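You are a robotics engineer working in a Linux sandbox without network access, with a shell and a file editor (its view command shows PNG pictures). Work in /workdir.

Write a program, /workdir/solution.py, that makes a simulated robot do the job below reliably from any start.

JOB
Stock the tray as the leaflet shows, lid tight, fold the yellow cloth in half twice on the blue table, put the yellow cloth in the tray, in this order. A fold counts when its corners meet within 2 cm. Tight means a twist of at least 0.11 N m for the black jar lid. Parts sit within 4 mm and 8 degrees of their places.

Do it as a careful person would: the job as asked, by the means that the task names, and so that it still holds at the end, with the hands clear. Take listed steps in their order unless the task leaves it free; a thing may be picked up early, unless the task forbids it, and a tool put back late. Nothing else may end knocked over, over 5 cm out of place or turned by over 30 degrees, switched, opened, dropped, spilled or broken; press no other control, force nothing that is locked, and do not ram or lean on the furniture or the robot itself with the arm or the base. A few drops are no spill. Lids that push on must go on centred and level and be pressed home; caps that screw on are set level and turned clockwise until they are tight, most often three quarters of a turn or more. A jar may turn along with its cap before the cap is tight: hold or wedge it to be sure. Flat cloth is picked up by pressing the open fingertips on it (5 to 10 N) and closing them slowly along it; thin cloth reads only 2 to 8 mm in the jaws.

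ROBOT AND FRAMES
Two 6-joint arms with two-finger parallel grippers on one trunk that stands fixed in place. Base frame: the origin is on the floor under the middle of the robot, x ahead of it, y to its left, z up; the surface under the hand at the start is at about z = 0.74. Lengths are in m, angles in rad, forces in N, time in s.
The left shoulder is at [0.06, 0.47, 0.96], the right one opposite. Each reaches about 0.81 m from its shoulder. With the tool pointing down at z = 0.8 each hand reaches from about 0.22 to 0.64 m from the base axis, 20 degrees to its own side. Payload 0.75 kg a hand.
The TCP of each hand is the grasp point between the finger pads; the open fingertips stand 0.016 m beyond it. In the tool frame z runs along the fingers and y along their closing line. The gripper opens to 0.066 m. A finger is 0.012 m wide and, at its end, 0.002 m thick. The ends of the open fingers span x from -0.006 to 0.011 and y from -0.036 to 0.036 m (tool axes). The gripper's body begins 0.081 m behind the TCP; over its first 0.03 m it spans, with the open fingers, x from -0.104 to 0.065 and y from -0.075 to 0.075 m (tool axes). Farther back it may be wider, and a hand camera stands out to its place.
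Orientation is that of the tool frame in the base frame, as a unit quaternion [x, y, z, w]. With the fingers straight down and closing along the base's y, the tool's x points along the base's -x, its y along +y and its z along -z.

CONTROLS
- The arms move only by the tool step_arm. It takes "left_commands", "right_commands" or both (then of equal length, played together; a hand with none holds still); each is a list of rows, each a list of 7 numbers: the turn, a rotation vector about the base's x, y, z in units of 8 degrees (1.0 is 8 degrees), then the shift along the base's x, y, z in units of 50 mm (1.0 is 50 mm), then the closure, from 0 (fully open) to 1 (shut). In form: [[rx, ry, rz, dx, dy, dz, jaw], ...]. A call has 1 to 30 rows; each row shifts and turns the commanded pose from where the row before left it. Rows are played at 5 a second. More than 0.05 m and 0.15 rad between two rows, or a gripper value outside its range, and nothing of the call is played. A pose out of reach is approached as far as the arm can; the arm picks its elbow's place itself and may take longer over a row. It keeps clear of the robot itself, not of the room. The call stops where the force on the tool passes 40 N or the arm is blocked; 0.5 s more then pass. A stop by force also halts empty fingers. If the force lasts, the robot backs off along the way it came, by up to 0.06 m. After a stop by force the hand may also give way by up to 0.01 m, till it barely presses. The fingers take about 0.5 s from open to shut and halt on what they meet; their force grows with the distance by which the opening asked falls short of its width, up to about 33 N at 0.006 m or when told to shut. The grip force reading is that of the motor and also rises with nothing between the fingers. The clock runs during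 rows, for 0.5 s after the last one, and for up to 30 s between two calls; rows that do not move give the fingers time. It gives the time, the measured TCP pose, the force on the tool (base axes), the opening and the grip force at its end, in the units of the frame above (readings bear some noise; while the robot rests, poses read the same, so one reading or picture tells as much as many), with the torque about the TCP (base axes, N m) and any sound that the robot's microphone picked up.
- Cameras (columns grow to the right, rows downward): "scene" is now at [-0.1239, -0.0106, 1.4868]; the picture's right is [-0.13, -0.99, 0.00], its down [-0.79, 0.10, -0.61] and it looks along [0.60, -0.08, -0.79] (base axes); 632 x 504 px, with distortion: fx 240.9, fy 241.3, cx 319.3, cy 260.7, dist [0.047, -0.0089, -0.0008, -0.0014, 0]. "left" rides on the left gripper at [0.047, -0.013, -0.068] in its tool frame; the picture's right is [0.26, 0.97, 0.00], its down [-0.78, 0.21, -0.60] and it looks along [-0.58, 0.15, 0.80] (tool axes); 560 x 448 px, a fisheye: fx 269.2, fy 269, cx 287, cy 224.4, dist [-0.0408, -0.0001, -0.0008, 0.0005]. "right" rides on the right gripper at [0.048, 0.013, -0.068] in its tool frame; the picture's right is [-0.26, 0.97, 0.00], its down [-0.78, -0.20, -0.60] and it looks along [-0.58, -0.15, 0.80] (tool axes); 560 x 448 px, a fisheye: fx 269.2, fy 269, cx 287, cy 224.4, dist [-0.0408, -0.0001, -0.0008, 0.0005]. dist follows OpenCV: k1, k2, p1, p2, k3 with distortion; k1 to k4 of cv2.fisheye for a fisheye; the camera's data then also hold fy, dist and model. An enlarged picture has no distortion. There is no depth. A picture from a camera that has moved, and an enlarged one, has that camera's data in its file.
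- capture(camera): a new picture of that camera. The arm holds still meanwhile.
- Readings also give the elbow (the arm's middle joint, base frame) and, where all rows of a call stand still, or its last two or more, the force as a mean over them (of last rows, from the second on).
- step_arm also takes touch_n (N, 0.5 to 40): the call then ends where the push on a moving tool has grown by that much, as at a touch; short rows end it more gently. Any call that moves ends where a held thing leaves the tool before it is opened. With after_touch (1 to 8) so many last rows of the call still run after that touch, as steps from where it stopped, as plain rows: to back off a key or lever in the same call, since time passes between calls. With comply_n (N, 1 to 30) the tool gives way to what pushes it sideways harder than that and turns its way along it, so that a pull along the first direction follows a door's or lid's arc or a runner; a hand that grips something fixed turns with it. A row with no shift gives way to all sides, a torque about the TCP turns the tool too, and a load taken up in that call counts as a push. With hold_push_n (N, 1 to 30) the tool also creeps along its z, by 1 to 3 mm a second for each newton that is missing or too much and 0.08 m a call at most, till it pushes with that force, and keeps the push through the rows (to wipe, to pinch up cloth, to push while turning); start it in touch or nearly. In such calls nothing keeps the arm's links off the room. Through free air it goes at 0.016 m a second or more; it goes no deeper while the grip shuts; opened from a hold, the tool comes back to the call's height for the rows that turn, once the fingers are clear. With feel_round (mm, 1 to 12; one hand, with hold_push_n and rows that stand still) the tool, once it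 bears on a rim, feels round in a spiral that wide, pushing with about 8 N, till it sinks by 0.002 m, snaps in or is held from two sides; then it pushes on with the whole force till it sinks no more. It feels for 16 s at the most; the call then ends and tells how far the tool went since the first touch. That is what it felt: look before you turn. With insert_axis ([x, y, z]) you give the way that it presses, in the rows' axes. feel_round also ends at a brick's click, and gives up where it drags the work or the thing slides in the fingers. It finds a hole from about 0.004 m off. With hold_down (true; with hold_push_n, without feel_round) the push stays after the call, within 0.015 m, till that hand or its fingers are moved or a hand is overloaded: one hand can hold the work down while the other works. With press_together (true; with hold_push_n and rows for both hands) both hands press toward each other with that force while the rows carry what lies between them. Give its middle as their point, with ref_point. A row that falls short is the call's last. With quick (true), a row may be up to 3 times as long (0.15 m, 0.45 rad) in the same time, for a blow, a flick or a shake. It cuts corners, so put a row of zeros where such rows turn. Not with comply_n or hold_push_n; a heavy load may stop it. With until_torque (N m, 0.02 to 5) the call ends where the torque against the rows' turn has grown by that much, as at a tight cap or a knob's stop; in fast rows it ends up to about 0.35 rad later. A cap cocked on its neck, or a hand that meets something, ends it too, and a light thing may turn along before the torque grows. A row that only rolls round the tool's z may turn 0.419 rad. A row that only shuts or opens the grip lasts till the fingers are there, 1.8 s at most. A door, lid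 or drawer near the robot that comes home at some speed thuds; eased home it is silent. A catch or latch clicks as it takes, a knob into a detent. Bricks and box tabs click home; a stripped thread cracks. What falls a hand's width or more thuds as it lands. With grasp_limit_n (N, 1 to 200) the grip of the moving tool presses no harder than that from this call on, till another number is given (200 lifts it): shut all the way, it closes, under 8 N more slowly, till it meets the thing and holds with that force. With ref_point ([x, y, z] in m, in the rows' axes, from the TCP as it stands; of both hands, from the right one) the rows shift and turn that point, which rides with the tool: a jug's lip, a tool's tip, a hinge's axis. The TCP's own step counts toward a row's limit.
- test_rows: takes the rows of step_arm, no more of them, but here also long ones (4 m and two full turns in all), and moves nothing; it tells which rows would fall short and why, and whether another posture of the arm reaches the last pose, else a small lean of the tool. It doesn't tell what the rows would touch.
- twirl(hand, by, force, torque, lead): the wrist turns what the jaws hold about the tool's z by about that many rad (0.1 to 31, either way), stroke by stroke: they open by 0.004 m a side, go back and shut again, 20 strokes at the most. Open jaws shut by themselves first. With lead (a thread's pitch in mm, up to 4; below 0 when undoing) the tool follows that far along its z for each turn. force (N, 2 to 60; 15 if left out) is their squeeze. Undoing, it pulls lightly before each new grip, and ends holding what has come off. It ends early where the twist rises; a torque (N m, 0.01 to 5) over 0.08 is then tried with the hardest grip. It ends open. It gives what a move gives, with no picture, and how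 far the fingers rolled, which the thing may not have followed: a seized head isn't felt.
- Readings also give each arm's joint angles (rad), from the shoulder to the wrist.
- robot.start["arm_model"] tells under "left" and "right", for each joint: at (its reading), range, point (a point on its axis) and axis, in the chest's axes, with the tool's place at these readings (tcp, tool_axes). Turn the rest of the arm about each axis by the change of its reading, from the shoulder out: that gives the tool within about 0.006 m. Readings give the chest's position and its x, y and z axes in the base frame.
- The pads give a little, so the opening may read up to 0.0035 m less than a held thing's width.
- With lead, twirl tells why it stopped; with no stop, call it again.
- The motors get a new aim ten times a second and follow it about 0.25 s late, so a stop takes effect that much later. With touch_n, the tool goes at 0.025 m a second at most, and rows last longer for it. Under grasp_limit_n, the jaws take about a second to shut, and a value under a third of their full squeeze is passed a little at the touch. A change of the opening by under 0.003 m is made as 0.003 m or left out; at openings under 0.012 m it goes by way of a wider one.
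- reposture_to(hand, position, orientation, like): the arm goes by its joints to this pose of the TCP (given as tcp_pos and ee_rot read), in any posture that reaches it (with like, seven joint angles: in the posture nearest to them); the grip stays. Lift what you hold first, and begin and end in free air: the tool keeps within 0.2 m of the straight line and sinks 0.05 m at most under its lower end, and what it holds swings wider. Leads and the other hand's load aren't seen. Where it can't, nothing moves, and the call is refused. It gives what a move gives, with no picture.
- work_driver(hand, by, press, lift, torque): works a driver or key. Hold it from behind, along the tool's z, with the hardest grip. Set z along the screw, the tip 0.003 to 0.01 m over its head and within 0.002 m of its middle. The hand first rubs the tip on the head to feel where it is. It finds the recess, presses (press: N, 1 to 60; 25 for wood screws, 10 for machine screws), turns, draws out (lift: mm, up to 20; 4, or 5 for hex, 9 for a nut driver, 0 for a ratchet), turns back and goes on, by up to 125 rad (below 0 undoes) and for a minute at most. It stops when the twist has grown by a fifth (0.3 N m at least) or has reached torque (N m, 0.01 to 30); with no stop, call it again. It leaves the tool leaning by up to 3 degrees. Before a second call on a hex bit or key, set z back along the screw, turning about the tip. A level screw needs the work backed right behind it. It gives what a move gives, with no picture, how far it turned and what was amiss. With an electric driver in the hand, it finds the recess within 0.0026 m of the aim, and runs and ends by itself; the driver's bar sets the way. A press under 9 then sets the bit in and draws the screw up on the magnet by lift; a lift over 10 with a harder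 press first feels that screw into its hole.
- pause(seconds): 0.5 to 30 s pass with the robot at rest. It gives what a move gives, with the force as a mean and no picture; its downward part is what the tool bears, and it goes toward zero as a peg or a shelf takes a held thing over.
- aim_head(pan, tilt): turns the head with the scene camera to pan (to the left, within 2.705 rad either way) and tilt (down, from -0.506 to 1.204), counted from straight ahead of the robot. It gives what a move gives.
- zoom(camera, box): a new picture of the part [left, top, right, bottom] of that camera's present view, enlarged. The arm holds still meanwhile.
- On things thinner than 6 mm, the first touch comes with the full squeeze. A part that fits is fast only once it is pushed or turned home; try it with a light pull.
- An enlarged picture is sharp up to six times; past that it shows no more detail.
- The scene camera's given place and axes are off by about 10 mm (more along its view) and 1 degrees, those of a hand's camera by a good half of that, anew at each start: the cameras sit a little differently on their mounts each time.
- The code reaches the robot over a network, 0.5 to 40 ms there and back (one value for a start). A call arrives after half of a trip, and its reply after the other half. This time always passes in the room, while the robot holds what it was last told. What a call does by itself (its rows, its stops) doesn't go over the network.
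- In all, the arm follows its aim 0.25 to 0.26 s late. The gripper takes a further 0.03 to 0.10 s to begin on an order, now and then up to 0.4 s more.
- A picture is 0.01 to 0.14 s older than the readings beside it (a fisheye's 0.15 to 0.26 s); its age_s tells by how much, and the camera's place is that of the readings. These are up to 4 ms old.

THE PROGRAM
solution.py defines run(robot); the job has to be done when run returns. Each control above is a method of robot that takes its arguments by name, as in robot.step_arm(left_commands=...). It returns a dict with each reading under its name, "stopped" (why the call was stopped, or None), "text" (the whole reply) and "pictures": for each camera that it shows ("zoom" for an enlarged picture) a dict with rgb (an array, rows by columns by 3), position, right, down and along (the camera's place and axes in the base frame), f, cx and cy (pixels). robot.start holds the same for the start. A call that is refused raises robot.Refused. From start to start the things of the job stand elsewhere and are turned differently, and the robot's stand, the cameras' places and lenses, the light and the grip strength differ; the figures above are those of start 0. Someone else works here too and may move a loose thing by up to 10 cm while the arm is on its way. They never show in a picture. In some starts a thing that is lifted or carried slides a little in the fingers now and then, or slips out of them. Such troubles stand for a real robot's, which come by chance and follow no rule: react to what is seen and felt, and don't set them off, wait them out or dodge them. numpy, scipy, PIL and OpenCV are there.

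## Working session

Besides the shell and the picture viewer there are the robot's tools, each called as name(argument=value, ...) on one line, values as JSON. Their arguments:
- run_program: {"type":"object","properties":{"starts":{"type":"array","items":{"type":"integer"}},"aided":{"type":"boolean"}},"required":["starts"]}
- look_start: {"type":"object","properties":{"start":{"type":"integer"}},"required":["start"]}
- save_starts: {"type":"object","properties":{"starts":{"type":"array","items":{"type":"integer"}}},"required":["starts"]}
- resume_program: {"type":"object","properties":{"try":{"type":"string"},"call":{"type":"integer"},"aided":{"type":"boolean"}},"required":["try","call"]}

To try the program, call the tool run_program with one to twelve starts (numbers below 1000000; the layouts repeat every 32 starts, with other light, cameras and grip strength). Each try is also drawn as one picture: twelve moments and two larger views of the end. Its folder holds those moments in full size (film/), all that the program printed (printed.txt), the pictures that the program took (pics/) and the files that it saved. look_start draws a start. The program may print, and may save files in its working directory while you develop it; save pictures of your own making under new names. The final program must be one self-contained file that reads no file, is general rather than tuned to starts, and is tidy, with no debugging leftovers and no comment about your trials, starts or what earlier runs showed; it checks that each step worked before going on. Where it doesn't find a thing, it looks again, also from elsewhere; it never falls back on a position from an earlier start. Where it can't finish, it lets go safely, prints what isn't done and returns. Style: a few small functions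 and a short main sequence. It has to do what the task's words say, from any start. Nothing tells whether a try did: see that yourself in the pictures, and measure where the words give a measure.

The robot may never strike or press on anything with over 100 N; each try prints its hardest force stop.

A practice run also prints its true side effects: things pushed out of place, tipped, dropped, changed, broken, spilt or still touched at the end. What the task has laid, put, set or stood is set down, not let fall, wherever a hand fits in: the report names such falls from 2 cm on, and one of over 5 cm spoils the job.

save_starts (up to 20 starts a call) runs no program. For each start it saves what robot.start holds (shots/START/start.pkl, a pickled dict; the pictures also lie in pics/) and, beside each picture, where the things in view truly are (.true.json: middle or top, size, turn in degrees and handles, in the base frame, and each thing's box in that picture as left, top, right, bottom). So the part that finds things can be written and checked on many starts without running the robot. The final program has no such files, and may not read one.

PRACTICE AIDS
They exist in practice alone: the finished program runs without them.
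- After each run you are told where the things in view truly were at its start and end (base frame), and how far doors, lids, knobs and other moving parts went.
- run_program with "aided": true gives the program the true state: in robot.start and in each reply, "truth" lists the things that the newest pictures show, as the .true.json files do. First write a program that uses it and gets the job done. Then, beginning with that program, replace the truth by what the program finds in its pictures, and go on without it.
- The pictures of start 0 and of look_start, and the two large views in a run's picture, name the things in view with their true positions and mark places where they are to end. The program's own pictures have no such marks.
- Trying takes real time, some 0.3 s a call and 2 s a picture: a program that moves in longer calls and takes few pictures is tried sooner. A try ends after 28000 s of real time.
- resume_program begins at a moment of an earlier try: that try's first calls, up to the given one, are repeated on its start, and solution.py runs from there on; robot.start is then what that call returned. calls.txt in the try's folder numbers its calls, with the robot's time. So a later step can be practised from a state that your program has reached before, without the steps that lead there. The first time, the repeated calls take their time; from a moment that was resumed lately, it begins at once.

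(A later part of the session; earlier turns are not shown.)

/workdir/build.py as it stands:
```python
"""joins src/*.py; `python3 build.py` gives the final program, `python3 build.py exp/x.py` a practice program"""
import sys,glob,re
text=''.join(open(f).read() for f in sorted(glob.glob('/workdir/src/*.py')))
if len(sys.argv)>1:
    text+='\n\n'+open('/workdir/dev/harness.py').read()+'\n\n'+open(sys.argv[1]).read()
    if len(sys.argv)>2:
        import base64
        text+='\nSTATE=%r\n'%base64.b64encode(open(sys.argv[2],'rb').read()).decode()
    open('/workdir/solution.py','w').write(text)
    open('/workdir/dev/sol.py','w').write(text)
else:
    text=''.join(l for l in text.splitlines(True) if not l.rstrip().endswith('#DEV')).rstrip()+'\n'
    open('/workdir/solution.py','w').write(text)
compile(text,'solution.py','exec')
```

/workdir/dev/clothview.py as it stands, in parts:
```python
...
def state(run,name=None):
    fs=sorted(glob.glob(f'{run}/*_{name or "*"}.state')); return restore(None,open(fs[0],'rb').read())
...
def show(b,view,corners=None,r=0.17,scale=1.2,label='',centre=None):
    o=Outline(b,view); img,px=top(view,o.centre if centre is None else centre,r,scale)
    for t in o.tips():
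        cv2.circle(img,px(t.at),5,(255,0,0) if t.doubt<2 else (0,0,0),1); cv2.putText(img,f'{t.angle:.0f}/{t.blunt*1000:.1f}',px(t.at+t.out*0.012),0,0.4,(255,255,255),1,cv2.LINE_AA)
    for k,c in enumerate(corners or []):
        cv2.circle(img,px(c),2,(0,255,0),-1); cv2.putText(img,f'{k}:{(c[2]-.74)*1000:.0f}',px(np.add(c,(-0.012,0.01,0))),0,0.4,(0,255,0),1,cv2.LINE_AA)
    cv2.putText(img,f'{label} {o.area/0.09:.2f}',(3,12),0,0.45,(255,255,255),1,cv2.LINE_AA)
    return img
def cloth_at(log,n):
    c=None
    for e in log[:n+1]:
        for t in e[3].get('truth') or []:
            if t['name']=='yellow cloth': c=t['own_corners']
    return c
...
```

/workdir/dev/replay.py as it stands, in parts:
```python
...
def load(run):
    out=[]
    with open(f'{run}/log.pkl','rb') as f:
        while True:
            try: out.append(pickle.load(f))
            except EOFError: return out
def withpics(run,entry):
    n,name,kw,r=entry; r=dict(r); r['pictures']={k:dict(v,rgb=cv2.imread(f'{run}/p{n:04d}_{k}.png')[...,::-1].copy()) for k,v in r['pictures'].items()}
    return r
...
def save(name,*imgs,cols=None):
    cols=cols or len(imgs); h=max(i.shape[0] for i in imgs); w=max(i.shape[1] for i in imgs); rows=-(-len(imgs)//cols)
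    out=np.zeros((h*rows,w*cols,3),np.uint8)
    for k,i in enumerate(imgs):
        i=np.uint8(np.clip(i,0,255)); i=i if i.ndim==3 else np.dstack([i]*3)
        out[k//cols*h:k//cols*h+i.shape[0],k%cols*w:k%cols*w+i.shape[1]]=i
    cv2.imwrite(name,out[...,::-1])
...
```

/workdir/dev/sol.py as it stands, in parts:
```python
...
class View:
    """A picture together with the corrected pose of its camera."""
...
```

```bash
cd /workdir && cat src/70_stock.py src/80_cloth.py
```

```text
# ---------------------------------------------------------------- stocking the tray

DEPTH = 0.02  # of the holes
LID_RESTS = 0.047  # how high on the jar the loose lid rests
PLAY = 0.016  # how much wider than a part the fingers open


def opening(part, play=PLAY):
    return min(2 * part.girth(part.grip) + play, OPEN)


def effort(arm, pose, width, things):
    """The cost of working at this pose: infinite where the arm cannot get or the hand does not fit."""
    if arm.stretch(pose) > REACH:
        return np.inf
    room = min(clearance(raised(pose, up), width, things) for up in (0, 0.03))
    if room < 0.003:
        return np.inf
    return arm.strain(pose) + 0.1 * arm.strain(arm.within_reach(raised(pose, 0.06))) + 0.01 / min(room, 0.02)


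def holds(part, pose):
    """Ways to take the part at this pose: (lean, tool pose) for the fingers round its gripping height."""
    if pose[2, 2] > 0.5:
        ways = [(lean, heading) for lean in (0, 10, 20, 30, 36, 42) for heading in range(0, 360, 15)]
    else:
        ways = [(lean, bearing(pose[:3, 2]) + flip) for lean in (-40, -35, -28, -20, 0, 15, 30, 50) for flip in (0, 180)]
    return [(lean, tool(apply(pose, UP * part.grip), heading, lean) @ frame(-PINCH)) for lean, heading in ways]


def best_placing(arm, part, held, goals, things):
    """The cheapest of the goal poses for a part with this pose in the tool: (cost, tool pose)."""
    poses = [goal @ inv(held) for goal in goals]
    return min(((effort(arm, pose, opening(part, 0.008), things), pose) for pose in poses), key=lambda p: p[0])


def best_move(bench, arm, part, pose, goals):
    """The cheapest way for an arm to take the part at `pose` to one of the goals: (cost, tool pose to take it)."""
    things, best, placings = bench.obstacles(part), (np.inf, None), {}
    for lean, hand in holds(part, pose):
        cost = effort(arm, hand, opening(part), things) + abs(lean) / 15
        if cost < best[0]:
            key = lean if pose[2, 2] > 0.5 else hand.tobytes()
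            if key not in placings:
                placings[key] = best_placing(arm, part, inv(hand) @ pose, goals, things)[0]
            best = min(best, (cost + placings[key], hand), key=lambda b: b[0])
    return best


def spins(pose):
    return [pose @ frame(turn=np.radians(spin) * UP) for spin in range(0, 360, 15)]


def seat(bench, part):
    """The part's pose when it is in its place."""
    if part.name == "lid":
        return frame(bench.tray.hole("jar") + (LID_RESTS - DEPTH) * UP)
    return frame(bench.tray.hole(part.name) - DEPTH * UP)


def resting(part, spot, heading=None):
    stance = part.stance(heading)
    return shifted(stance, spot - apply(stance, UP * part.height / 2) * [1, 1, 0])


def plan(bench, part):
    """Arm, tool pose to take the part, and where to set it down on the way; None if it can go to its seat."""
    right, seats = bench.right, spins(seat(bench, part))
    cost, hand = best_move(bench, right, part, part.pose, seats)
    best = (cost, right, hand, None)
    spots = bench.table_places(0.02, 0.05)
    room = cKDTree(bench.obstacles(part)[:, :2]).query(spots[:, :2])[0]
    far = np.max([length(spots - arm.shoulder) for arm in bench.arms], 0)
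    for tried, spot in enumerate(spots[np.argsort(far - 2 * np.minimum(room, 0.07))[:12]]):
        if best[0] < 6 + 2 * tried:
            break
        upright = resting(part, spot)
        stops = [(best_move(bench, right, part, upright, seats)[0] + 2, upright)]
        for heading in range(-135, 181, 45) if part.pose[2, 2] < 0.5 else ():
            pose = resting(part, spot, heading)
            stops.append((2 + min(best_move(bench, right, part, pose, seats)[0],
                                  best_move(bench, right, part, pose, spins(upright))[0] / 4 + stops[0][0]), pose))
        for later, pose in sorted(stops, key=lambda stop: stop[0]):
            for arm in bench.arms if later < best[0] else ():
                now, hand = best_move(bench, arm, part, part.pose, spins(pose))
                best = min(best, (later + now / 4, arm, hand, pose), key=lambda b: b[0])
    trace("cost", cost, best[0])  #DEV
    if best[0] == np.inf:
        raise Trouble(f"no hand can get at the {part.name}")
    return best[1:]


def take(bench, arm, part, hand):
    """Grip the part, checking by the hand's camera that it is still there; gives its pose in the tool."""
    held = inv(hand) @ part.pose
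    top = apply(part.pose, part.surface()[0])[:, 2].max()
    arm.closure = 1 - opening(part) / OPEN
    bench.travel(arm, arm.within_reach(raised(hand, top + 0.04 - hand[2, 3])))
    for height in (0.012, 0):
        pose, share = part.refine([arm.look()], part.pose, reach=0.008)
        trace("take", part.name, round(share, 2), np.round(gap(part.pose, pose)[:3] * 1000, 1), np.round(gap(pose @ inv(held), arm.pose) * 1000, 1))  #DEV
        if share < 0.5 or not arm.lower(raised(pose @ inv(held), height)):
            break
        part.pose = pose
    else:
        held = inv(arm.pose) @ part.pose
        held[1, 3] -= apply(held, UP * part.grip)[1]
        if abs(arm.grip(0, 5) - 2 * part.girth(part.grip) + 0.001) < 0.004:
            return held
    let_go(arm, part)
    return None


def let_go(arm, part):
    arm.grip(opening(part, 0.01))
    arm.move(raised(arm.pose, 0.02), speed=0.08)
    arm.move(arm.within_reach(raised(arm.pose, 0.05)))


def sight_held(bench, arm, part, held):
    """The part's pose in the tool as the hand's and the head's cameras show it now."""
    hand = arm.pose
    views = [arm.look(), bench.look(apply(hand @ held, UP * part.height / 2), 0.05)]
    views[1].hand, views[1].width = hand, arm.width
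    pose, share = part.refine(views, hand @ held, [0.004, 0.001, 0.004, 0.015, 0.15, 0.015], hand)
    trace("held", part.name, round(share, 2), np.round(gap(held, inv(hand) @ pose) * ([1e3] * 3 + [57] * 3), 1))  #DEV
    keep("held", (part.name, pose, [(v.pose, v.hand) for v in views], bench.tray.pose))  #DEV
    return inv(hand) @ pose if share > 0.35 else held


def put(bench, arm, part, held, stop):
    """Carry the part to the stop, or without one to its seat, and lower it there; gives whether it got there."""
    goal = seat(bench, part) if stop is None else stop
    rim = 0 if stop is not None else 0.004 if part.name == "lid" else DEPTH
    hand = best_placing(arm, part, held, spins(goal), bench.obstacles(part))[1]
    arm.move(raised(arm.pose, 0.02), speed=0.1)
    bench.travel(arm, arm.within_reach(raised(hand, rim + 0.035)), (part, held))
    for _ in range(4):
        arm.lower(raised(hand, rim + 0.014))
        if arm.width < part.girth(part.grip):
            return False
        held = sight_held(bench, arm, part, held)
        hand = min((pose @ inv(held) for pose in spins(goal)), key=lambda pose: length(gap(hand, pose)))
        arm.lower(raised(hand, rim + 0.002))
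        if not arm.lower(hand) and rim:
            arm.press(4, feel_round=4)
        part.pose = arm.pose @ held
        trace("put", part.name, np.round(gap(hand, arm.pose) * 1000, 1))  #DEV
        if part.pose[2, 3] - goal[2, 3] < max(rim / 2, 0.004):
            arm.ease()
            return True
        arm.move(raised(hand, rim + 0.025), speed=0.1)
    return False


def stock(bench, part):
    """Bring a part to its place, by way of a free spot if the right hand cannot take it there at once."""
    for _ in range(9):
        bench.survey(part)
        arm, hand, stop = plan(bench, part)
        trace("plan", part.name, arm.side, hand[:3, 3], np.round(hand[:3, 2], 2), None if stop is None else (stop[:3, 3], stop[:3, 2]))  #DEV
        held = take(bench, arm, part, hand)
        if held is None:
            continue
        done = put(bench, arm, part, held, stop)
        let_go(arm, part)
        if done and stop is None:
            part.pose = seat(bench, part)
            bench.loose.remove(part)
            return
    raise Trouble(f"the {part.name} could not be brought to its place")


def stroke(bench, arm, lid):
    """Tool poses of the longest clockwise turn that the hand can give the lid, leaning as little as it can."""
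    things, best = bench.obstacles(lid), []
    for lean in (0, 8, 16, 24, 32):
        poses = []
        for heading in range(170, -180, -10):
            pose = tool(apply(lid.pose, UP * lid.grip), heading, lean) @ frame(-PINCH * [0, 0, 1])
            fits = arm.strain(pose) < np.inf and clearance(pose, OPEN, things) > 0.002
            poses = poses + [pose] if fits else []
            best = max(best, poses, key=len)
        if len(best) > 9:
            break
    return best[max(len(best) // 2 - 9, 0):][:19]


def tighten(bench, lid):
    """Turn the lid stroke by stroke, pressing the jar fast in its hole, until the twist has risen enough."""
    arm, turned, idle = bench.right, 0, None
    while turned < 1500:
        poses = stroke(bench, arm, lid)
        turned += 10 * len(poses)
        if take(bench, arm, lid, poses[0]) is None:
            bench.park()
            bench.track_tray()
            lid.pose = seat(bench, lid)
            continue
        force = 6 if idle is None else 22 if turned < 900 else 27
        arm.press(force)
        axis = frame(lid.pose[:3, 3])
        turns = [axis @ frame(turn=np.radians(-10 * k) * UP) @ inv(axis) @ arm.pose for k in range(1, len(poses))]
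        arm.press(force, arm.rows(turns, [1] * len(turns)) + arm.rest(3), until_torque=0.45)
        twist = arm.reply["right_ft_torque"][2]
        trace("twist", turned, len(poses), twist); report('white tester jar', 'black jar lid')  #DEV
        arm.ease()
        let_go(arm, lid)
        idle = min(twist, 0.08) if idle is None else idle
        if turned > 300 and twist - idle > 0.16:
            return
    raise Trouble("the lid did not get tight")


# ---------------------------------------------------------------- seeing the cloth

SIDE, THICK = 0.3, 0.002  # of the square cloth


class Tip:
    """A pointed place of the cloth's outline, between two sides that leave it in the given directions."""

    def __init__(self, at, sides, blunt):
        self.at, self.sides, self.blunt = at, sides, blunt
        self.out = -unit(sides.sum(0))
        self.angle = np.degrees(np.arccos(sides[0] @ sides[1]))
        self.doubt = blunt / 0.002 + abs(self.angle - 90) / 12  # under 2 for a true corner lying flat


class Outline:
    """The cloth's outline on the table in one picture."""

    def __init__(self, bench, view, centre=(0.53, 0.1), radius=0.46):
        grid = plane_grid(np.subtract(centre[:2], radius), np.add(centre[:2], radius), 0.001, TABLE + THICK)
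        pixels = view.project(grid)
        rgb = sample(view.smooth, pixels)
        yellow = (rgb[..., 0] + rgb[..., 1] - 2 * rgb[..., 2]) / (rgb.sum(-1) + 15) > 0.17
        shown = view.contains(pixels) & bench.on_table(grid, 0.004) & ~bench.tray.covers(grid - (0.012, 0, 0), 0.016)
        rims = cv2.findContours(largest(yellow & shown), cv2.RETR_EXTERNAL, cv2.CHAIN_APPROX_NONE)[0]
        if not rims or len(rims[0]) < 100:
            raise Trouble("the cloth was not found")
        j, i = rims[0][:, 0].T
        self.area, self.centre = cv2.contourArea(rims[0]) / 1e6, grid[i, j].mean(0)
        free = cv2.erode(np.uint8(shown), np.ones((5, 5)), borderValue=0)[i, j] & ~view.hidden(grid[i, j])
        along = np.cumsum(np.r_[0, length(np.diff(cv2.blur(grid[i, j], (1, 5)), axis=0))])
        even = np.searchsorted(along, np.arange(0, along[-1], 0.001))
        self.points, self.free = grid[i, j][even], free[even]

    def tips(self):
        """The outline's pointed places, the most corner-like first."""
        points, tips = self.points, []
        before, after = np.roll(points, 12, 0) - points, np.roll(points, -12, 0) - points
        sharp = (unit(before) * unit(after)).sum(1)
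        peaks = sharp == np.max([np.roll(sharp, k) for k in range(-10, 11)], 0)
        for k in np.flatnonzero(peaks & (sharp > -0.6) & (np.cross(before, after)[:, 2] > 0)):
            arms = [(k + way * np.arange(4, 24)) % len(points) for way in (1, -1)]
            if self.free[np.concatenate(arms)].all():
                middles = np.array([points[arm].mean(0) for arm in arms])
                sides = unit([np.linspace(-1, 1, len(arm)) @ (points[arm] - points[k]) for arm in arms])
                bent = max(np.cross(points[arm] - middle, side)[:, 2].std() for arm, middle, side in zip(arms, middles, sides))
                meet = middles[0] + sides[0] * np.linalg.lstsq(sides.T * [1, -1], middles[1] - middles[0], rcond=None)[0][0]
                nearest = points[length(points - meet).argmin()]
                tips.append(Tip(meet if length(meet - nearest) < 0.003 else points[k], sides, length(meet - nearest) + 2 * bent))
        return sorted(tips, key=lambda tip: tip.doubt)
```

```bash
cd /workdir && cat dev/harness.py exp/stock.py exp/cloth1.py dev/clothview.py dev/replay.py; ls runs | tail -30; cat src/40_tray.py src/50_parts.py
```

```text
import pickle, time, os, sys, traceback
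np.set_printoptions(precision=4, suppress=True, linewidth=200)
REC = None
def trace(*a):
    if REC: REC.log(*a)
    elif os.environ.get('TRACE'): print(*a)
def keep(name, thing):
    if REC: pickle.dump(thing, open(f'{REC.n:04d}_{name}.pkl', 'wb'))
def draw(name, image):
    if REC: cv2.imwrite(f'{REC.n:04d}_{name}.png', np.uint8(np.clip(image, 0, 255))[..., ::-1])
def truth(name):
    return REC.truth.get(name)
class Rec:
    def __init__(s, robot):
        global REC
        REC = s; s.truth = {}
        s._r = robot; s.Refused = robot.Refused; s.start = robot.start; s.n = 0; s.t0 = time.time()
        s.f = open('log.pkl', 'wb'); s.txt = open('log.txt', 'w'); s._dump('start', {}, robot.start); s.last = robot.start
    def _dump(s, name, kw, r):
        q = {k: v for k, v in r.items() if k != 'pictures'}
        q['pictures'] = {k: {a: b for a, b in v.items() if a != 'rgb'} for k, v in r.get('pictures', {}).items()}
        for k, v in r.get('pictures', {}).items(): cv2.imwrite(f'p{s.n:04d}_{k}.png', np.asarray(v['rgb'])[..., ::-1], [cv2.IMWRITE_PNG_COMPRESSION, 1])
        for t in r.get('truth', None) or []: s.truth[t['name']] = t
        pickle.dump((s.n, name, kw, q), s.f); s.f.flush()
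    def log(s, *a):
        print(f'[{s.n} t={s.last.get("time", 0):.0f}]', *a, file=s.txt, flush=True)
    def __getattr__(s, name):
        fn = getattr(s._r, name)
        def call(**kw):
            r = fn(**kw); s.n += 1; s._dump(name, kw, r)
            if 'time' in r: s.last = r
            return r
        return call

def checkpoint(b, name):
    import copy
    robot = b.robot; b.robot = None
    for a in b.arms: a.robot = None; a.reply = {k: v for k, v in a.reply.items() if k != 'pictures'}
    head = b.head; b.head = dict(head, rgb=np.zeros(np.shape(head['rgb']), np.uint8))
    import zlib
    plain = lambda o: dict(o.__dict__)
    state = dict(plain(b), arms=None, left=plain(b.left), right=plain(b.right), tray=b.tray.pose, parts=[p.pose for p in b.parts], loose=[p.name for p in b.loose], truth=REC.truth)
    open(f'{REC.n:04d}_{name}.state', 'wb').write(zlib.compress(pickle.dumps(state)))
    b.robot = robot; b.head = head
    for a in b.arms: a.robot = robot
def restore(robot, blob):
    import zlib, base64
    state = pickle.loads(zlib.decompress(base64.b64decode(blob) if isinstance(blob, str) else blob))
    b = Bench.__new__(Bench); b.__dict__.update(state); b.robot = robot
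    if REC: REC.truth = {**state['truth'], **REC.truth}
    for side in ('left', 'right'):
        a = Arm.__new__(Arm); a.__dict__.update(state[side]); a.robot = robot; setattr(b, side, a)
    b.arms = (b.left, b.right); b.tray = Tray(state['tray']); b.parts = make_parts()
    for p, pose in zip(b.parts, state['parts']): p.pose = pose
    b.loose = [p for p in b.parts if p.name in state['loose']]
    return b
def report(*names):
    for n in names or ('white tester jar','black jar lid','tester spray','orange roll-on','massage stick','wooden tray'):
        t=truth(n)
        if t: trace('truth',{k:v for k,v in t.items() if k not in('box','size','foot_top_z')})
def screw_test(b):
    arm,lid=b.right,b.parts[1]
    poses=stroke(b,arm,lid); trace('stroke',len(poses),poses[0][:3,2],poses[-1][:3,2])
    arm.closure=1-opening(lid)/OPEN
    b.travel(arm,raised(poses[0],0.035))
    for k in range(int(60/len(poses))+1):
        arm.lower(poses[0]); arm.grip(0,4)
        arm.press(5 if k==0 else 15)
        for i in range(1,len(poses),3):
            dz=arm.pose[2,3]-poses[0][2,3]
            arm.press(5 if k==0 else 15,arm.rows([raised(p,dz) for p in poses[i:i+3]],speed=0.2)[0])
        b.look(b.tray.hole('jar'),0.05); report('white tester jar','black jar lid')
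        arm.grip(opening(lid))
        arm.move(*[raised(p,0.012) for p in poses[::-1]],speed=0.24)
    let_go(arm,lid)
def run(robot):
    robot=Rec(robot); b=Bench(robot)
    b.park(); b.find_tray(); b.calibrate(); b.map_table()
    checkpoint(b,'cal')
    try:
        for p in b.parts:
            stock(b,p); checkpoint(b,p.name)
            if p.name=='lid': screw_test(b)
    except Trouble as e: print(e)
    b.park(); b.look(b.tray.hole('spray'),0.12); report(); checkpoint(b,'end')
TIP=np.array([0.002,0,0.016])
def cl(b,centre=(0.48,0.25,0.8),r=0.25):
    v=b.look(np.array(centre),r); t=truth('yellow cloth'); trace('cloth',t['own_corners'],t['lies_open'],t['top_z']); return np.array(t['own_corners']),np.array(t['centre'])
def pinch_pose(arm,point,heading):
    c=[(arm.strain(tool(point,h,l)@frame(-TIP))+abs(l)/15+abs(d)/20,tool(point,h,l)@frame(-TIP)) for d in (0,15,-15,30,-30) for h in (heading+d,heading+d+180) for l in (0,10,20,30,40)]
    return min(c,key=lambda c:c[0])[1]
def pinch(b,arm,pose,width,force=7):
    arm.closure=1-width/OPEN
    b.travel(arm,arm.within_reach(raised(pose,0.05))); arm.lower(raised(pose,0.003)); arm.look()
    arm.press(force)
    rows=[[0.0]*6+[float(c)] for c in np.linspace(arm.closure,1,8)[1:]]; arm.closure=1.0
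    arm.press(force,rows+arm.rest(3)); arm.look()
    arm.move(raised(arm.pose,0.06),speed=0.1); arm.look()
def run(robot):
    robot=Rec(robot); b=Bench(robot)
    b.park(); b.find_tray(); b.calibrate(); b.map_table(); b.survey(b.parts[0])
    checkpoint(b,'cal'); arm=b.left
    c,m=cl(b)
    variant=int(round(m[0]*1000))%4
    inset,width,turn=[(0.025,0.035,0),(0.015,0.022,0),(0.012,0.04,90),(0.035,0.05,0)][variant]; trace('variant',inset,width,turn)
    out=unit((c[1]-m)*[1,1,0]); point=np.r_[c[1][:2],TABLE]-inset*out
    pinch(b,arm,pinch_pose(arm,point,bearing(out)+turn),width); cl(b)
    h=bearing(-arm.pose[:3,0])
    arm.move(tool((0.45,0.3,1.2),h)); cl(b,(0.45,0.3,1.0),0.3); arm.look()
    arm.move(tool((0.62,0.3,1.14),h,10),tool((0.56,0.3,0.95),h),tool((0.40,0.3,0.8),h),tool((0.29,0.3,0.765),h),speed=0.15); cl(b)
    arm.grip(0.04); arm.move(raised(arm.pose,0.08)); b.park(); cl(b)
import sys; sys.path.insert(0,'/workdir/dev')
from replay import *
def state(run,name=None):
    fs=sorted(glob.glob(f'{run}/*_{name or "*"}.state')); return restore(None,open(fs[0],'rb').read())
def top(view,centre,r,scale=1.5):
    g=plane_grid(np.subtract(centre[:2],r),np.add(centre[:2],r),0.001/scale,TABLE+0.002)
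    img=np.uint8(np.clip(sample(view.rgb,view.project(g)),0,255))[::-1,::-1].copy()
    px=lambda p:(int((centre[1]+r-p[1])*1000*scale),int((centre[0]+r-p[0])*1000*scale))
    return img,px
def show(b,view,corners=None,r=0.17,scale=1.2,label='',centre=None):
    o=Outline(b,view); img,px=top(view,o.centre if centre is None else centre,r,scale)
    for t in o.tips():
        cv2.circle(img,px(t.at),5,(255,0,0) if t.doubt<2 else (0,0,0),1); cv2.putText(img,f'{t.angle:.0f}/{t.blunt*1000:.1f}',px(t.at+t.out*0.012),0,0.4,(255,255,255),1,cv2.LINE_AA)
    for k,c in enumerate(corners or []):
        cv2.circle(img,px(c),2,(0,255,0),-1); cv2.putText(img,f'{k}:{(c[2]-.74)*1000:.0f}',px(np.add(c,(-0.012,0.01,0))),0,0.4,(0,255,0),1,cv2.LINE_AA)
    cv2.putText(img,f'{label} {o.area/0.09:.2f}',(3,12),0,0.45,(255,255,255),1,cv2.LINE_AA)
    return img
def cloth_at(log,n):
    c=None
    for e in log[:n+1]:
        for t in e[3].get('truth') or []:
            if t['name']=='yellow cloth': c=t['own_corners']
    return c
if __name__=='__main__':
    imgs=[]
    for s in (4,6,7,9,13,17,21):
        run=f'runs/013_start{s}'; b=state(run); log=load(run)
        z=[e for e in log if e[1]=='zoom']
        for e in (z[-5],z[-1]):
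            imgs.append(show(b,View(withpics(run,e)['pictures']['zoom'],b.correction),cloth_at(log,e[0]),label=str(s)))
    save('/tmp/m.png',*imgs[::2],*imgs[1:8:2],imgs[11],cols=4)
import sys; sys.path.insert(0,'/workdir/dev')
import numpy as np, pickle, cv2, glob, os
import sol
from sol import *
def load(run):
    out=[]
    with open(f'{run}/log.pkl','rb') as f:
        while True:
            try: out.append(pickle.load(f))
            except EOFError: return out
def withpics(run,entry):
    n,name,kw,r=entry; r=dict(r); r['pictures']={k:dict(v,rgb=cv2.imread(f'{run}/p{n:04d}_{k}.png')[...,::-1].copy()) for k,v in r['pictures'].items()}
    return r
class Replay:
    """gives back the logged replies in order, whatever is asked"""
    class Refused(Exception): pass
    def __init__(s,run):
        s.run=run; s.log=load(run); s.start=withpics(run,s.log[0]); s.n=0
    def __getattr__(s,name):
        def call(**kw):
            while True:
                s.n+=1
                if s.log[s.n][1]==name or name=='step_arm': break
            if s.log[s.n][1]!=name: s.n-=1; return s.last
            r=withpics(s.run,s.log[s.n])
            if name=='step_arm':
                while s.log[s.n+1][1]=='step_arm' and False: s.n+=1
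                s.last=r
            return r
        return call
def truths(log):
    t={}
    for n,name,kw,r in log:
        for x in r.get('truth') or []: t[x['name']]=x
    return t
def dots(view,pts,col=(255,0,0),scale=2,img=None):
    if img is None: img=cv2.resize(np.uint8(view.rgb),None,fx=scale,fy=scale,interpolation=cv2.INTER_CUBIC)
    for u in (view.project(pts).reshape(-1,2)+0.5)*scale-0.5:
        if abs(u).max()<1e4: cv2.circle(img,(int(u[0]*16),int(u[1]*16)),16,col,-1,cv2.LINE_AA,4)
    return img
def save(name,*imgs,cols=None):
    cols=cols or len(imgs); h=max(i.shape[0] for i in imgs); w=max(i.shape[1] for i in imgs); rows=-(-len(imgs)//cols)
    out=np.zeros((h*rows,w*cols,3),np.uint8)
    for k,i in enumerate(imgs):
        i=np.uint8(np.clip(i,0,255)); i=i if i.ndim==3 else np.dstack([i]*3)
        out[k//cols*h:k//cols*h+i.shape[0],k%cols*w:k%cols*w+i.shape[1]]=i
    cv2.imwrite(name,out[...,::-1])
def hand_views(run,side,arm,upto=10**9):
    log=load(run); out=[]; last=log[0][3]
    for e in log[1:]:
        if e[0]>upto: break
        if e[1]=='step_arm': last=e[3]
        if e[1] in('capture','zoom') and e[2]['camera']==side:
            arm.reply=last; p=list(withpics(run,e)['pictures'].values())[0]
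            v=View(p,arm.camera_correction(arm.q,arm.error),arm.pose,arm.width); v.q=arm.q; v.n=e[0]; out.append(v)
    return out
def recal(run,upto=44):
    rb=Replay(run); b=Bench(rb)
    rb.n=[e[0] for e in rb.log if e[1]=='aim_head'][0]-1
    b.find_tray()
    views=[(a,v) for a in b.arms for v in hand_views(run,a.side,a,upto)[:6]]
    b.fit(views); b.views=views
    return b
007_start3
008_start2
008_start3
009_start1
009_start12
009_start8
010_start32
010_start34
010_start35
010_start36
010_start37
010_start38
010_start39
010_start41
010_start50
010_start51
010_start54
010_start55
011_start34
011_start35
011_start54
012_start34
012_start40
013_start13
013_start17
013_start21
013_start4
013_start6
013_start7
013_start9
# ---------------------------------------------------------------- the tray

class Tray:
    """The tray's shape: origin under its middle, the rack of holes towards +x."""

    HALF, HEIGHT, RACK = np.array([0.154, 0.12]), 0.03, 0.086
    WELL, FLOOR = np.array([-0.034, 0.0]), 0.006  # middle and height of the open compartment's floor
    HOLES = {"jar": (0.080, 0.023), "spray": (0.010, 0.016), "roll-on": (-0.043, 0.0108), "stick": (-0.092, 0.0089)}

    def __init__(self, pose):
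        self.pose = pose

    def hole(self, name):
        return apply(self.pose, (0.12, self.HOLES[name][0], self.HEIGHT))

    def edges(self, eye, reach):
        """Points, tangents, wood-side normals and pixel bias of the outline and, for a close fit, the rims."""
        parts, (x, y), rack = [], self.HALF, self.RACK

        def line(start, end, z, bias=0.0):
            points = np.linspace((*start, z), (*end, z), int(length(np.subtract(end, start)) / 0.006))[1:-1]
            inward = np.cross(UP, unit(points[-1] - points[0]))
            return points, np.tile(inward, (len(points), 1)), np.full(len(points), bias)

        corners = [(rack, -y), (x, -y), (x, y), (rack, y), (-x, y), (-x, -y), (rack, -y)]
        for i, ends in enumerate(zip(corners, corners[1:])):
            points, inward, bias = line(*ends, self.HEIGHT)
            ahead = (eye - points[0]) @ inward[0]
            if ahead < -0.01:
                parts.append((points * [1, 1, 0], 0 * inward + UP, bias))
            if i < 3 and (ahead > 0 or reach < 9):
                parts.append((points, inward, bias))
            elif ahead > 0.01:  # a wall with a rounded top
                outward = unit(np.cross(np.cross(inward[0], UP), eye - points[0]))
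                parts.append((points + 0.003 * (inward - UP + outward * np.sign(outward[2])), inward, bias))
        if reach < 9:
            parts.append(line((rack - 3e-4, y), (rack - 3e-4, -y), self.HEIGHT, 1.2))
            for centre, radius in self.HOLES.values():
                out = np.array([towards(a) for a in np.linspace(0, 360, int(radius * 1500), endpoint=False)])
                parts.append(((0.12, centre, self.HEIGHT) + radius * out, out, np.full(len(out), -0.3)))
        points, inward, bias, along = (np.concatenate(a) for a in zip(*[
            (p, n, b, np.gradient(p, axis=0)) for p, n, b in parts]))
        return points, unit(along), inward, bias

    @staticmethod
    def contrast(colours, edges, reach):
        red, blue = colours[..., 0], colours[..., 2]
        wood = red - 0.7 * blue if reach < 9 else 100 * (red - blue) / (red + blue + 20)
        return wood[:, 2:] - wood[:, :-2]

    def surface(self, step=0.007):
        points = plane_grid(-self.HALF, self.HALF + 1e-6, step, self.HEIGHT).reshape(-1, 3)
        points[np.abs(points[:, :2] - self.WELL).max(1) < 0.112, 2] = self.FLOOR
        return apply(self.pose, points)

    def covers(self, points, margin=0.0):
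        return np.all(np.abs(apply(inv(self.pose), points)[..., :2]) < self.HALF + margin, axis=-1)


def rough_tray(view):
    """Where the picture best shows a wooden rectangle with four dark holes on blue."""
    grid = plane_grid((0.1, -0.7), (0.9, 0.7), 0.003, TABLE + Tray.HEIGHT)
    rgb = sample(view.rgb, view.project(grid))
    wood = np.clip((rgb[..., 0] - rgb[..., 2]) / (rgb.sum(-1) + 10) * 6, -1, 1).astype(np.float32)
    dark = np.log(blur(rgb[..., 0], 6) + 5) - np.log(blur(rgb[..., 0], 1) + 5)
    patch = plane_grid((-0.21, -0.21), (0.2101, 0.2101), 0.003, 0)
    best = (-np.inf, None)
    for yaw in np.radians(np.arange(-45, 46, 3)):
        local = apply(frame(turn=-yaw * UP), patch)[..., :2]
        outside = (np.abs(local) - Tray.HALF).max(-1)
        outline = (outside < 0) * (outside > -0.03) / 1.0 - (outside > 0) * (outside < 0.03) / 1.0
        holes = sum(length(local - (0.12, y)) < radius for y, radius in Tray.HOLES.values()) / 1.0
        score = sum(cv2.matchTemplate(image, np.float32(mask / np.abs(mask).sum()), cv2.TM_CCORR)
                    for image, mask in ((wood, outline), (dark, holes)))
        i, j = np.unravel_index(score.argmax(), score.shape)
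        if score[i, j] > best[0]:
            best = (score[i, j], frame((*grid[i + 70, j + 70, :2], TABLE), yaw * UP))
    return best[1]


# ---------------------------------------------------------------- the parts

class Part:
    """A turned part: its outline from the foot to the top as (height, radius, colour from there on), in mm."""

    def __init__(self, name, grip, *outline):
        self.name, self.grip, self.pose = name, grip / 1000, None
        self.outline = np.array([point[:2] for point in outline]) / 1000
        self.colours = np.array([point[2] for point in outline[:-1]])
        self.normals = unit(np.diff(self.outline, axis=0))[:, ::-1] * [-1, 1]
        self.height, self.radius = self.outline.max(0)

    def girth(self, z):
        return np.interp(z, *self.outline[:self.outline[:, 0].argmax() + 1].T, left=0, right=0)

    def rings(self, step):
        """Height, radius, outward normal (up, out) and stretch number of rings all over the surface."""
        rings = []
        for i, (start, end) in enumerate(zip(self.outline, self.outline[1:])):
            count = int(length(end - start) / step) + 1
            rings += [(*(start + (end - start) * (k + 0.5) / count), *self.normals[i], i) for k in range(count)]
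        return np.array(rings).T

    def hides(self, points, eye):
        """Which of these points the part itself hides from the eye."""
        ray = points[:, None] + unit(eye - points)[:, None] * np.arange(0.002, 0.06, 0.002)[:, None]
        return ((length(ray[..., :2]) < self.girth(ray[..., 2]) - 5e-4) & (ray[..., 2] < self.outline[-1, 0])).any(1)

    def edges(self, eye, reach):
        """Points, tangents, inward normals and pixel bias of the outline and the borders between colours."""
        z, r, up, out, _ = self.rings(0.002)
        cosine = (out * r + up * (z - eye[2])) / (out * length(eye[:2]) + 1e-9)
        z, r, up, out, cosine = (a[np.abs(cosine) < 1] for a in (z, r, up, out, cosine))
        parts = []
        for side in (1, -1):
            angle = np.arctan2(eye[1], eye[0]) + side * np.arccos(cosine)
            parts.append((around(z, r, angle), around(out, -up, angle), -around(up, out, angle)))
        for i, (z, r) in enumerate(self.outline[1:-1]):
            angle = np.linspace(0, 2 * np.pi, int(r * 3000), endpoint=False)
            points, faces = around(z, r, angle), [around(*normal, angle) for normal in self.normals[i:i + 2]]
            seen = [((eye - points) * face).sum(1) > 0 for face in faces]
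            convex = np.linalg.det(self.normals[i:i + 2]) < 0
            use = (seen[0] != seen[1]) & convex | seen[0] & seen[1] & (self.colours[i] != self.colours[i + 1])
            parts.append((points[use], around(0, 1, angle + np.pi / 2)[use], -(faces[0] + faces[1])[use]))
        points, along, inward = (np.concatenate(a) for a in zip(*parts))
        shown = ~self.hides(points, eye)
        return points[shown], along[shown], inward[shown], np.zeros(shown.sum())

    @staticmethod
    def contrast(colours, edges, reach):
        root = 16 * np.sqrt(np.maximum(colours, 0))
        change = root[:, 2:] - root[:, :-2]
        return length(change - 0.5 * change.mean(-1, keepdims=True))

    def surface(self, step=0.005):
        """Points all over the part, their normals and their colours."""
        z, r, up, out, stretch = self.rings(step)[..., None]
        angle = np.linspace(0, 2 * np.pi, 14, endpoint=False)
        return (around(z, r, angle).reshape(-1, 3), around(up, out, angle).reshape(-1, 3),
                self.colours[stretch.astype(int)].repeat(len(angle)))

    def probes(self, eye):
        """For each colour, points that show it to the eye; for None, points just beside the part."""
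        points, normals, colours = self.surface()
        sight = unit(eye - points)
        shown = ((sight * normals).sum(1) > 0.2) & ~self.hides(points, eye)
        probes = {colour: points[shown & (colours == colour)] for colour in set(colours[shown])}
        rim, along, inward = self.edges(eye, 0)[:3]
        sight = unit(eye - rim)
        across = unit(np.cross(along, sight))
        beside = rim - 0.004 * across * np.sign((across * inward).sum(1))[:, None]
        return {**probes, None: beside[~self.hides(beside - 0.03 * sight, eye)]}

    def stance(self, heading=None):
        """Its pose on a level surface through the origin: upright, or lying with its top towards `heading`."""
        if heading is None:
            return np.eye(4)
        foot, top = self.outline[2:4, 1].max(), self.radius
        slope = np.arctan((top - foot) / self.height)
        return (frame(UP * (foot + top) / 2, np.radians(heading) * UP) @ frame(turn=(0, np.pi / 2 - slope, 0))
                @ frame(-UP * self.height / 2))

    def match(self, view, stance, places):
        """How well the picture shows the part in this stance at each of the places, from 0 to 1."""
        scores = {}
        for colour, points in self.probes(apply(inv(stance), view.eye - places.mean(0))).items():
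            points = apply(stance, points[::len(points) // 24 + 1])
            pixels = view.project(places[:, None] + points)
            if colour is not None:
                scores[colour] = (sample(view.likeness(colour), pixels) * view.contains(pixels)).mean(1)
            else:
                beside = 1 - np.max([sample(view.likeness(c), pixels) for c in set(self.colours)], 0).mean(1)
        return np.mean(np.sqrt(list(scores.values())), 0) ** 2 * beside

    def search(self, view, places):
        """Where on these places the picture shows the part, upright or lying; None if it does not."""
        coloured = np.max([blur(view.likeness(colour), 2) for colour in set(self.colours)], 0)
        for headings in ([None], range(0, 360, 12)):
            found = []
            for stance in map(self.stance, headings):
                near = places[sample(coloured, view.project(places + apply(stance, UP * self.height / 2))) > 0.2]
                if len(near):
                    scores = self.match(view, stance, near)
                    found.append((scores.max(), shifted(stance, near[scores.argmax()])))
            found = [pose for score, pose in sorted(found, key=lambda f: -f[0])[:4] if score > 0.2]
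            pose, share = max([self.refine([view], pose) for pose in found], key=lambda f: f[1], default=(None, 0))
            trace("search", self.name, len(headings), round(share, 2), None if pose is None else pose[:3, 3])  #DEV
            if share > 0.6:
                return pose
        return None

    def refine(self, views, pose, spread=None, axes=np.eye(4), reach=0.005):
        """The pose fitted to the pictures' edges, and the share of them that match.

        It may shift and turn by about `spread` in the given axes; by default it stays on its surface.
        """
        spread = spread or [0.01, 0.01, 0.0007, 1e-3, 1e-3, 1e-3 if pose[2, 2] > 0.5 else 0.2]
        pivot = frame(apply(pose, UP * self.grip), turn_of(axes))

        def place(x):
            return [pivot @ frame(x[:3], x[3:]) @ inv(pivot) @ pose] * len(views)

        pixels = min(view.picture["f"] / length(view.eye - pivot[:3, 3]) for view in views) * reach
        x, shares = fit_shape(views, self, place, spread, reaches=np.maximum(pixels / np.array([1, 1, 2, 4, 8]), 2.5))
        return place(x)[0], shares.mean()


def around(z, r, angle):
    return np.stack(np.broadcast_arrays(r * np.cos(angle), r * np.sin(angle), z), -1)


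def make_parts():
    """The parts in the leaflet's order, each with the height at which it is gripped."""
    return [
        Part("jar", 33, (0, 0, "white"), (0, 22.2, "white"), (19.4, 22.3, "green"), (36.2, 22.3, "white"),
             (39, 22.2, "white"), (41.5, 19.1, "white"), (51, 19.1, "white"), (51, 16.5, "white"), (49.3, 16.5, "balm"),
             (49.3, 0)),
        Part("lid", 8, (0, 0, "black"), (0, 22.9, "black"), (14, 22.9, "black"), (14, 0)),
        Part("spray", 50, (0, 0, "brown"), (0, 13, "brown"), (1.4, 14.7, "brown"), (16.3, 14.9, "label"),
             (25.4, 14.9, "brown"), (35, 14.7, "brown"), (41, 11.5, "brown"), (44, 7, "brown"), (44.5, 10.2, "lime"),
             (56.5, 10.1, "lime"), (57, 8.3, "lime"), (76.8, 7.6, "lime"), (78, 6.5, "lime"), (78, 0)),
        Part("roll-on", 42, (0, 0, "brown"), (0, 9.4, "brown"), (1, 9.9, "brown"), (21.9, 10.1, "orange"),
             (46.1, 10.1, "brown"), (50.2, 10, "orange"), (68.5, 10, "orange"), (69.8, 9.1, "orange"), (69.8, 0)),
        Part("stick", 54, (0, 0, "wood"), (0, 6.2, "wood"), (3.3, 7.8, "wood"), (60, 7.9, "wood"), (66, 7.1, "wood"),
             (73, 10.7, "wood"), (82, 10.8, "wood"), (86.5, 7.5, "wood"), (88, 0))]
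```

```bash
cd /workdir && sed -i 's/(np.cross(before, after)\[:, 2\] > 0)/(np.cross(before, after)[:, 2] < 0)/' src/80_cloth.py && python3 build.py exp/cloth1.py && cat > dev/t.py <<'E'
from clothview import *
imgs=[]
for s in (4,6,7,9,13,17,21):
    run=f'runs/013_start{s}'; b=state(run); log=load(run)
    z=[e for e in log if e[1]=='zoom']
    for e in (z[-5],z[-1]):
        imgs.append(show(b,View(withpics(run,e)['pictures']['zoom'],b.correction),cloth_at(log,e[0]),label=str(s),r=0.2,scale=1.0))
save('/tmp/m.png',*imgs[::2],*imgs[1::2][:5],cols=4)
E
python3 dev/t.py; for s in 4 6 7 9 13 17 21; do echo == $s; grep -E "variant|cloth|press" runs/013_start$s/log.txt | cut -c1-230 | sed -n '2,6p'; done
```

```text
== 4
[48 t=48] variant 0.035 0.05 0
[58 t=67] press left [0.5291 0.3943 0.7564] [-9.8  1.6 12.5] [0.16, 0.0, -0.01] 0.0498 
[59 t=80] press left [0.5317 0.3945 0.7564] [-3.3 -0.2 10.1] [-0.04, -0.02, 0.01] 0.007 
[65 t=83] cloth [[0.498, 0.279, 0.741], [0.518, 0.417, 0.813], [0.622, 0.302, 0.75], [0.587, 0.2, 0.741]] 0.31 0.813
[67 t=86] cloth [[0.383, 0.348, 0.915], [0.427, 0.327, 1.19], [0.393, 0.365, 0.902], [0.474, 0.271, 0.78]] 0.13 1.19
== 6
[50 t=58] variant 0.012 0.04 90
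[59 t=70] press left [0.4249 0.2957 0.7565] [-4.   2.3 11.3] [-0.09, -0.22, 0.05] 0.0395 
[60 t=79] press left [0.4264 0.2951 0.7569] [ 0.8 -0.1 10.4] [0.03, 0.17, -0.04] 0.006 
[66 t=82] cloth [[0.501, 0.189, 0.742], [0.422, 0.307, 0.824], [0.567, 0.283, 0.764], [0.656, 0.215, 0.742]] 0.32 0.824
[68 t=84] cloth [[0.456, 0.343, 0.933], [0.445, 0.313, 1.197], [0.491, 0.358, 0.923], [0.516, 0.274, 0.793]] 0.14 1.197
== 7
[51 t=59] variant 0.025 0.035 0
[61 t=70] press left [0.4634 0.3917 0.7596] [-3.1  0.8 10.6] [0.02, -0.05, 0.09] 0.0347 
[62 t=78] press left [0.4643 0.3923 0.7595] [-2.9  1.1 10.1] [-0.02, -0.01, 0.07] 0.004 
[68 t=80] cloth [[0.458, 0.263, 0.741], [0.443, 0.411, 0.811], [0.571, 0.304, 0.754], [0.548, 0.196, 0.741]] 0.27 0.811
[70 t=83] cloth [[0.42, 0.357, 0.88], [0.427, 0.325, 1.179], [0.433, 0.353, 0.879], [0.491, 0.291, 0.748]] 0.11 1.179
== 9
[50 t=59] variant 0.035 0.05 0
[59 t=70] press left [0.4653 0.4202 0.7556] [-0.2  0.4 14.1] [-0.18, 0.3, 0.0] 0.05 
[60 t=78] press left [0.4659 0.4203 0.7556] [ 0.4 -0.1  9. ] [0.01, -0.13, -0.02] 0.007 
[66 t=81] cloth [[0.469, 0.302, 0.741], [0.447, 0.439, 0.819], [0.588, 0.354, 0.759], [0.581, 0.221, 0.741]] 0.32 0.819
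[68 t=84] cloth [[0.364, 0.32, 0.901], [0.423, 0.324, 1.193], [0.373, 0.34, 0.893], [0.5, 0.325, 0.767]] 0.14 1.193
== 13
[51 t=60] variant 0.015 0.022 0
[60 t=71] press left [0.506  0.3247 0.7579] [-3.8  1.  12.5] [0.22, 0.29, -0.03] 0.0221 
[61 t=75] press left [0.5064 0.3254 0.758 ] [-0.5  0.  10. ] [0.1, 0.17, -0.01] 0.0 
[67 t=78] cloth [[0.509, 0.194, 0.741], [0.491, 0.342, 0.742], [0.626, 0.24, 0.756], [0.58, 0.129, 0.742]] 0.29 0.815
[69 t=80] cloth [[0.509, 0.194, 0.741], [0.491, 0.342, 0.742], [0.626, 0.24, 0.756], [0.58, 0.129, 0.742]] 0.29 0.815
== 17
[48 t=48] variant 0.012 0.04 90
[57 t=65] press left [0.5233 0.4016 0.7578] [-5.9  1.1 12.8] [-0.24, 0.09, -0.04] 0.0394 
[58 t=68] press left [0.525  0.3973 0.7579] [ 3.8 -1.4 11.3] [0.02, 0.18, -0.01] 0.002 
[64 t=71] cloth [[0.493, 0.277, 0.743], [0.519, 0.399, 0.797], [0.618, 0.29, 0.753], [0.569, 0.195, 0.741]] 0.29 0.816
[66 t=74] cloth [[0.413, 0.374, 0.903], [0.439, 0.308, 1.174], [0.471, 0.321, 0.883], [0.455, 0.244, 0.761]] 0.14 1.181
== 21
[49 t=57] variant 0.035 0.05 0
[61 t=71] press left [0.5155 0.3976 0.7611] [ 3.4 -0.1  9.1] [0.02, -0.55, 0.02] 0.0504 
[62 t=80] press left [0.5126 0.3973 0.7609] [-1.4  0.5  8.9] [-0.02, -0.27, 0.01] 0.0 
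[68 t=83] cloth [[0.485, 0.284, 0.741], [0.468, 0.411, 0.742], [0.587, 0.326, 0.762], [0.609, 0.209, 0.743]] 0.29 0.8
[70 t=86] cloth [[0.485, 0.284, 0.741], [0.468, 0.411, 0.742], [0.587, 0.326, 0.762], [0.609, 0.209, 0.743]] 0.29 0.8
```

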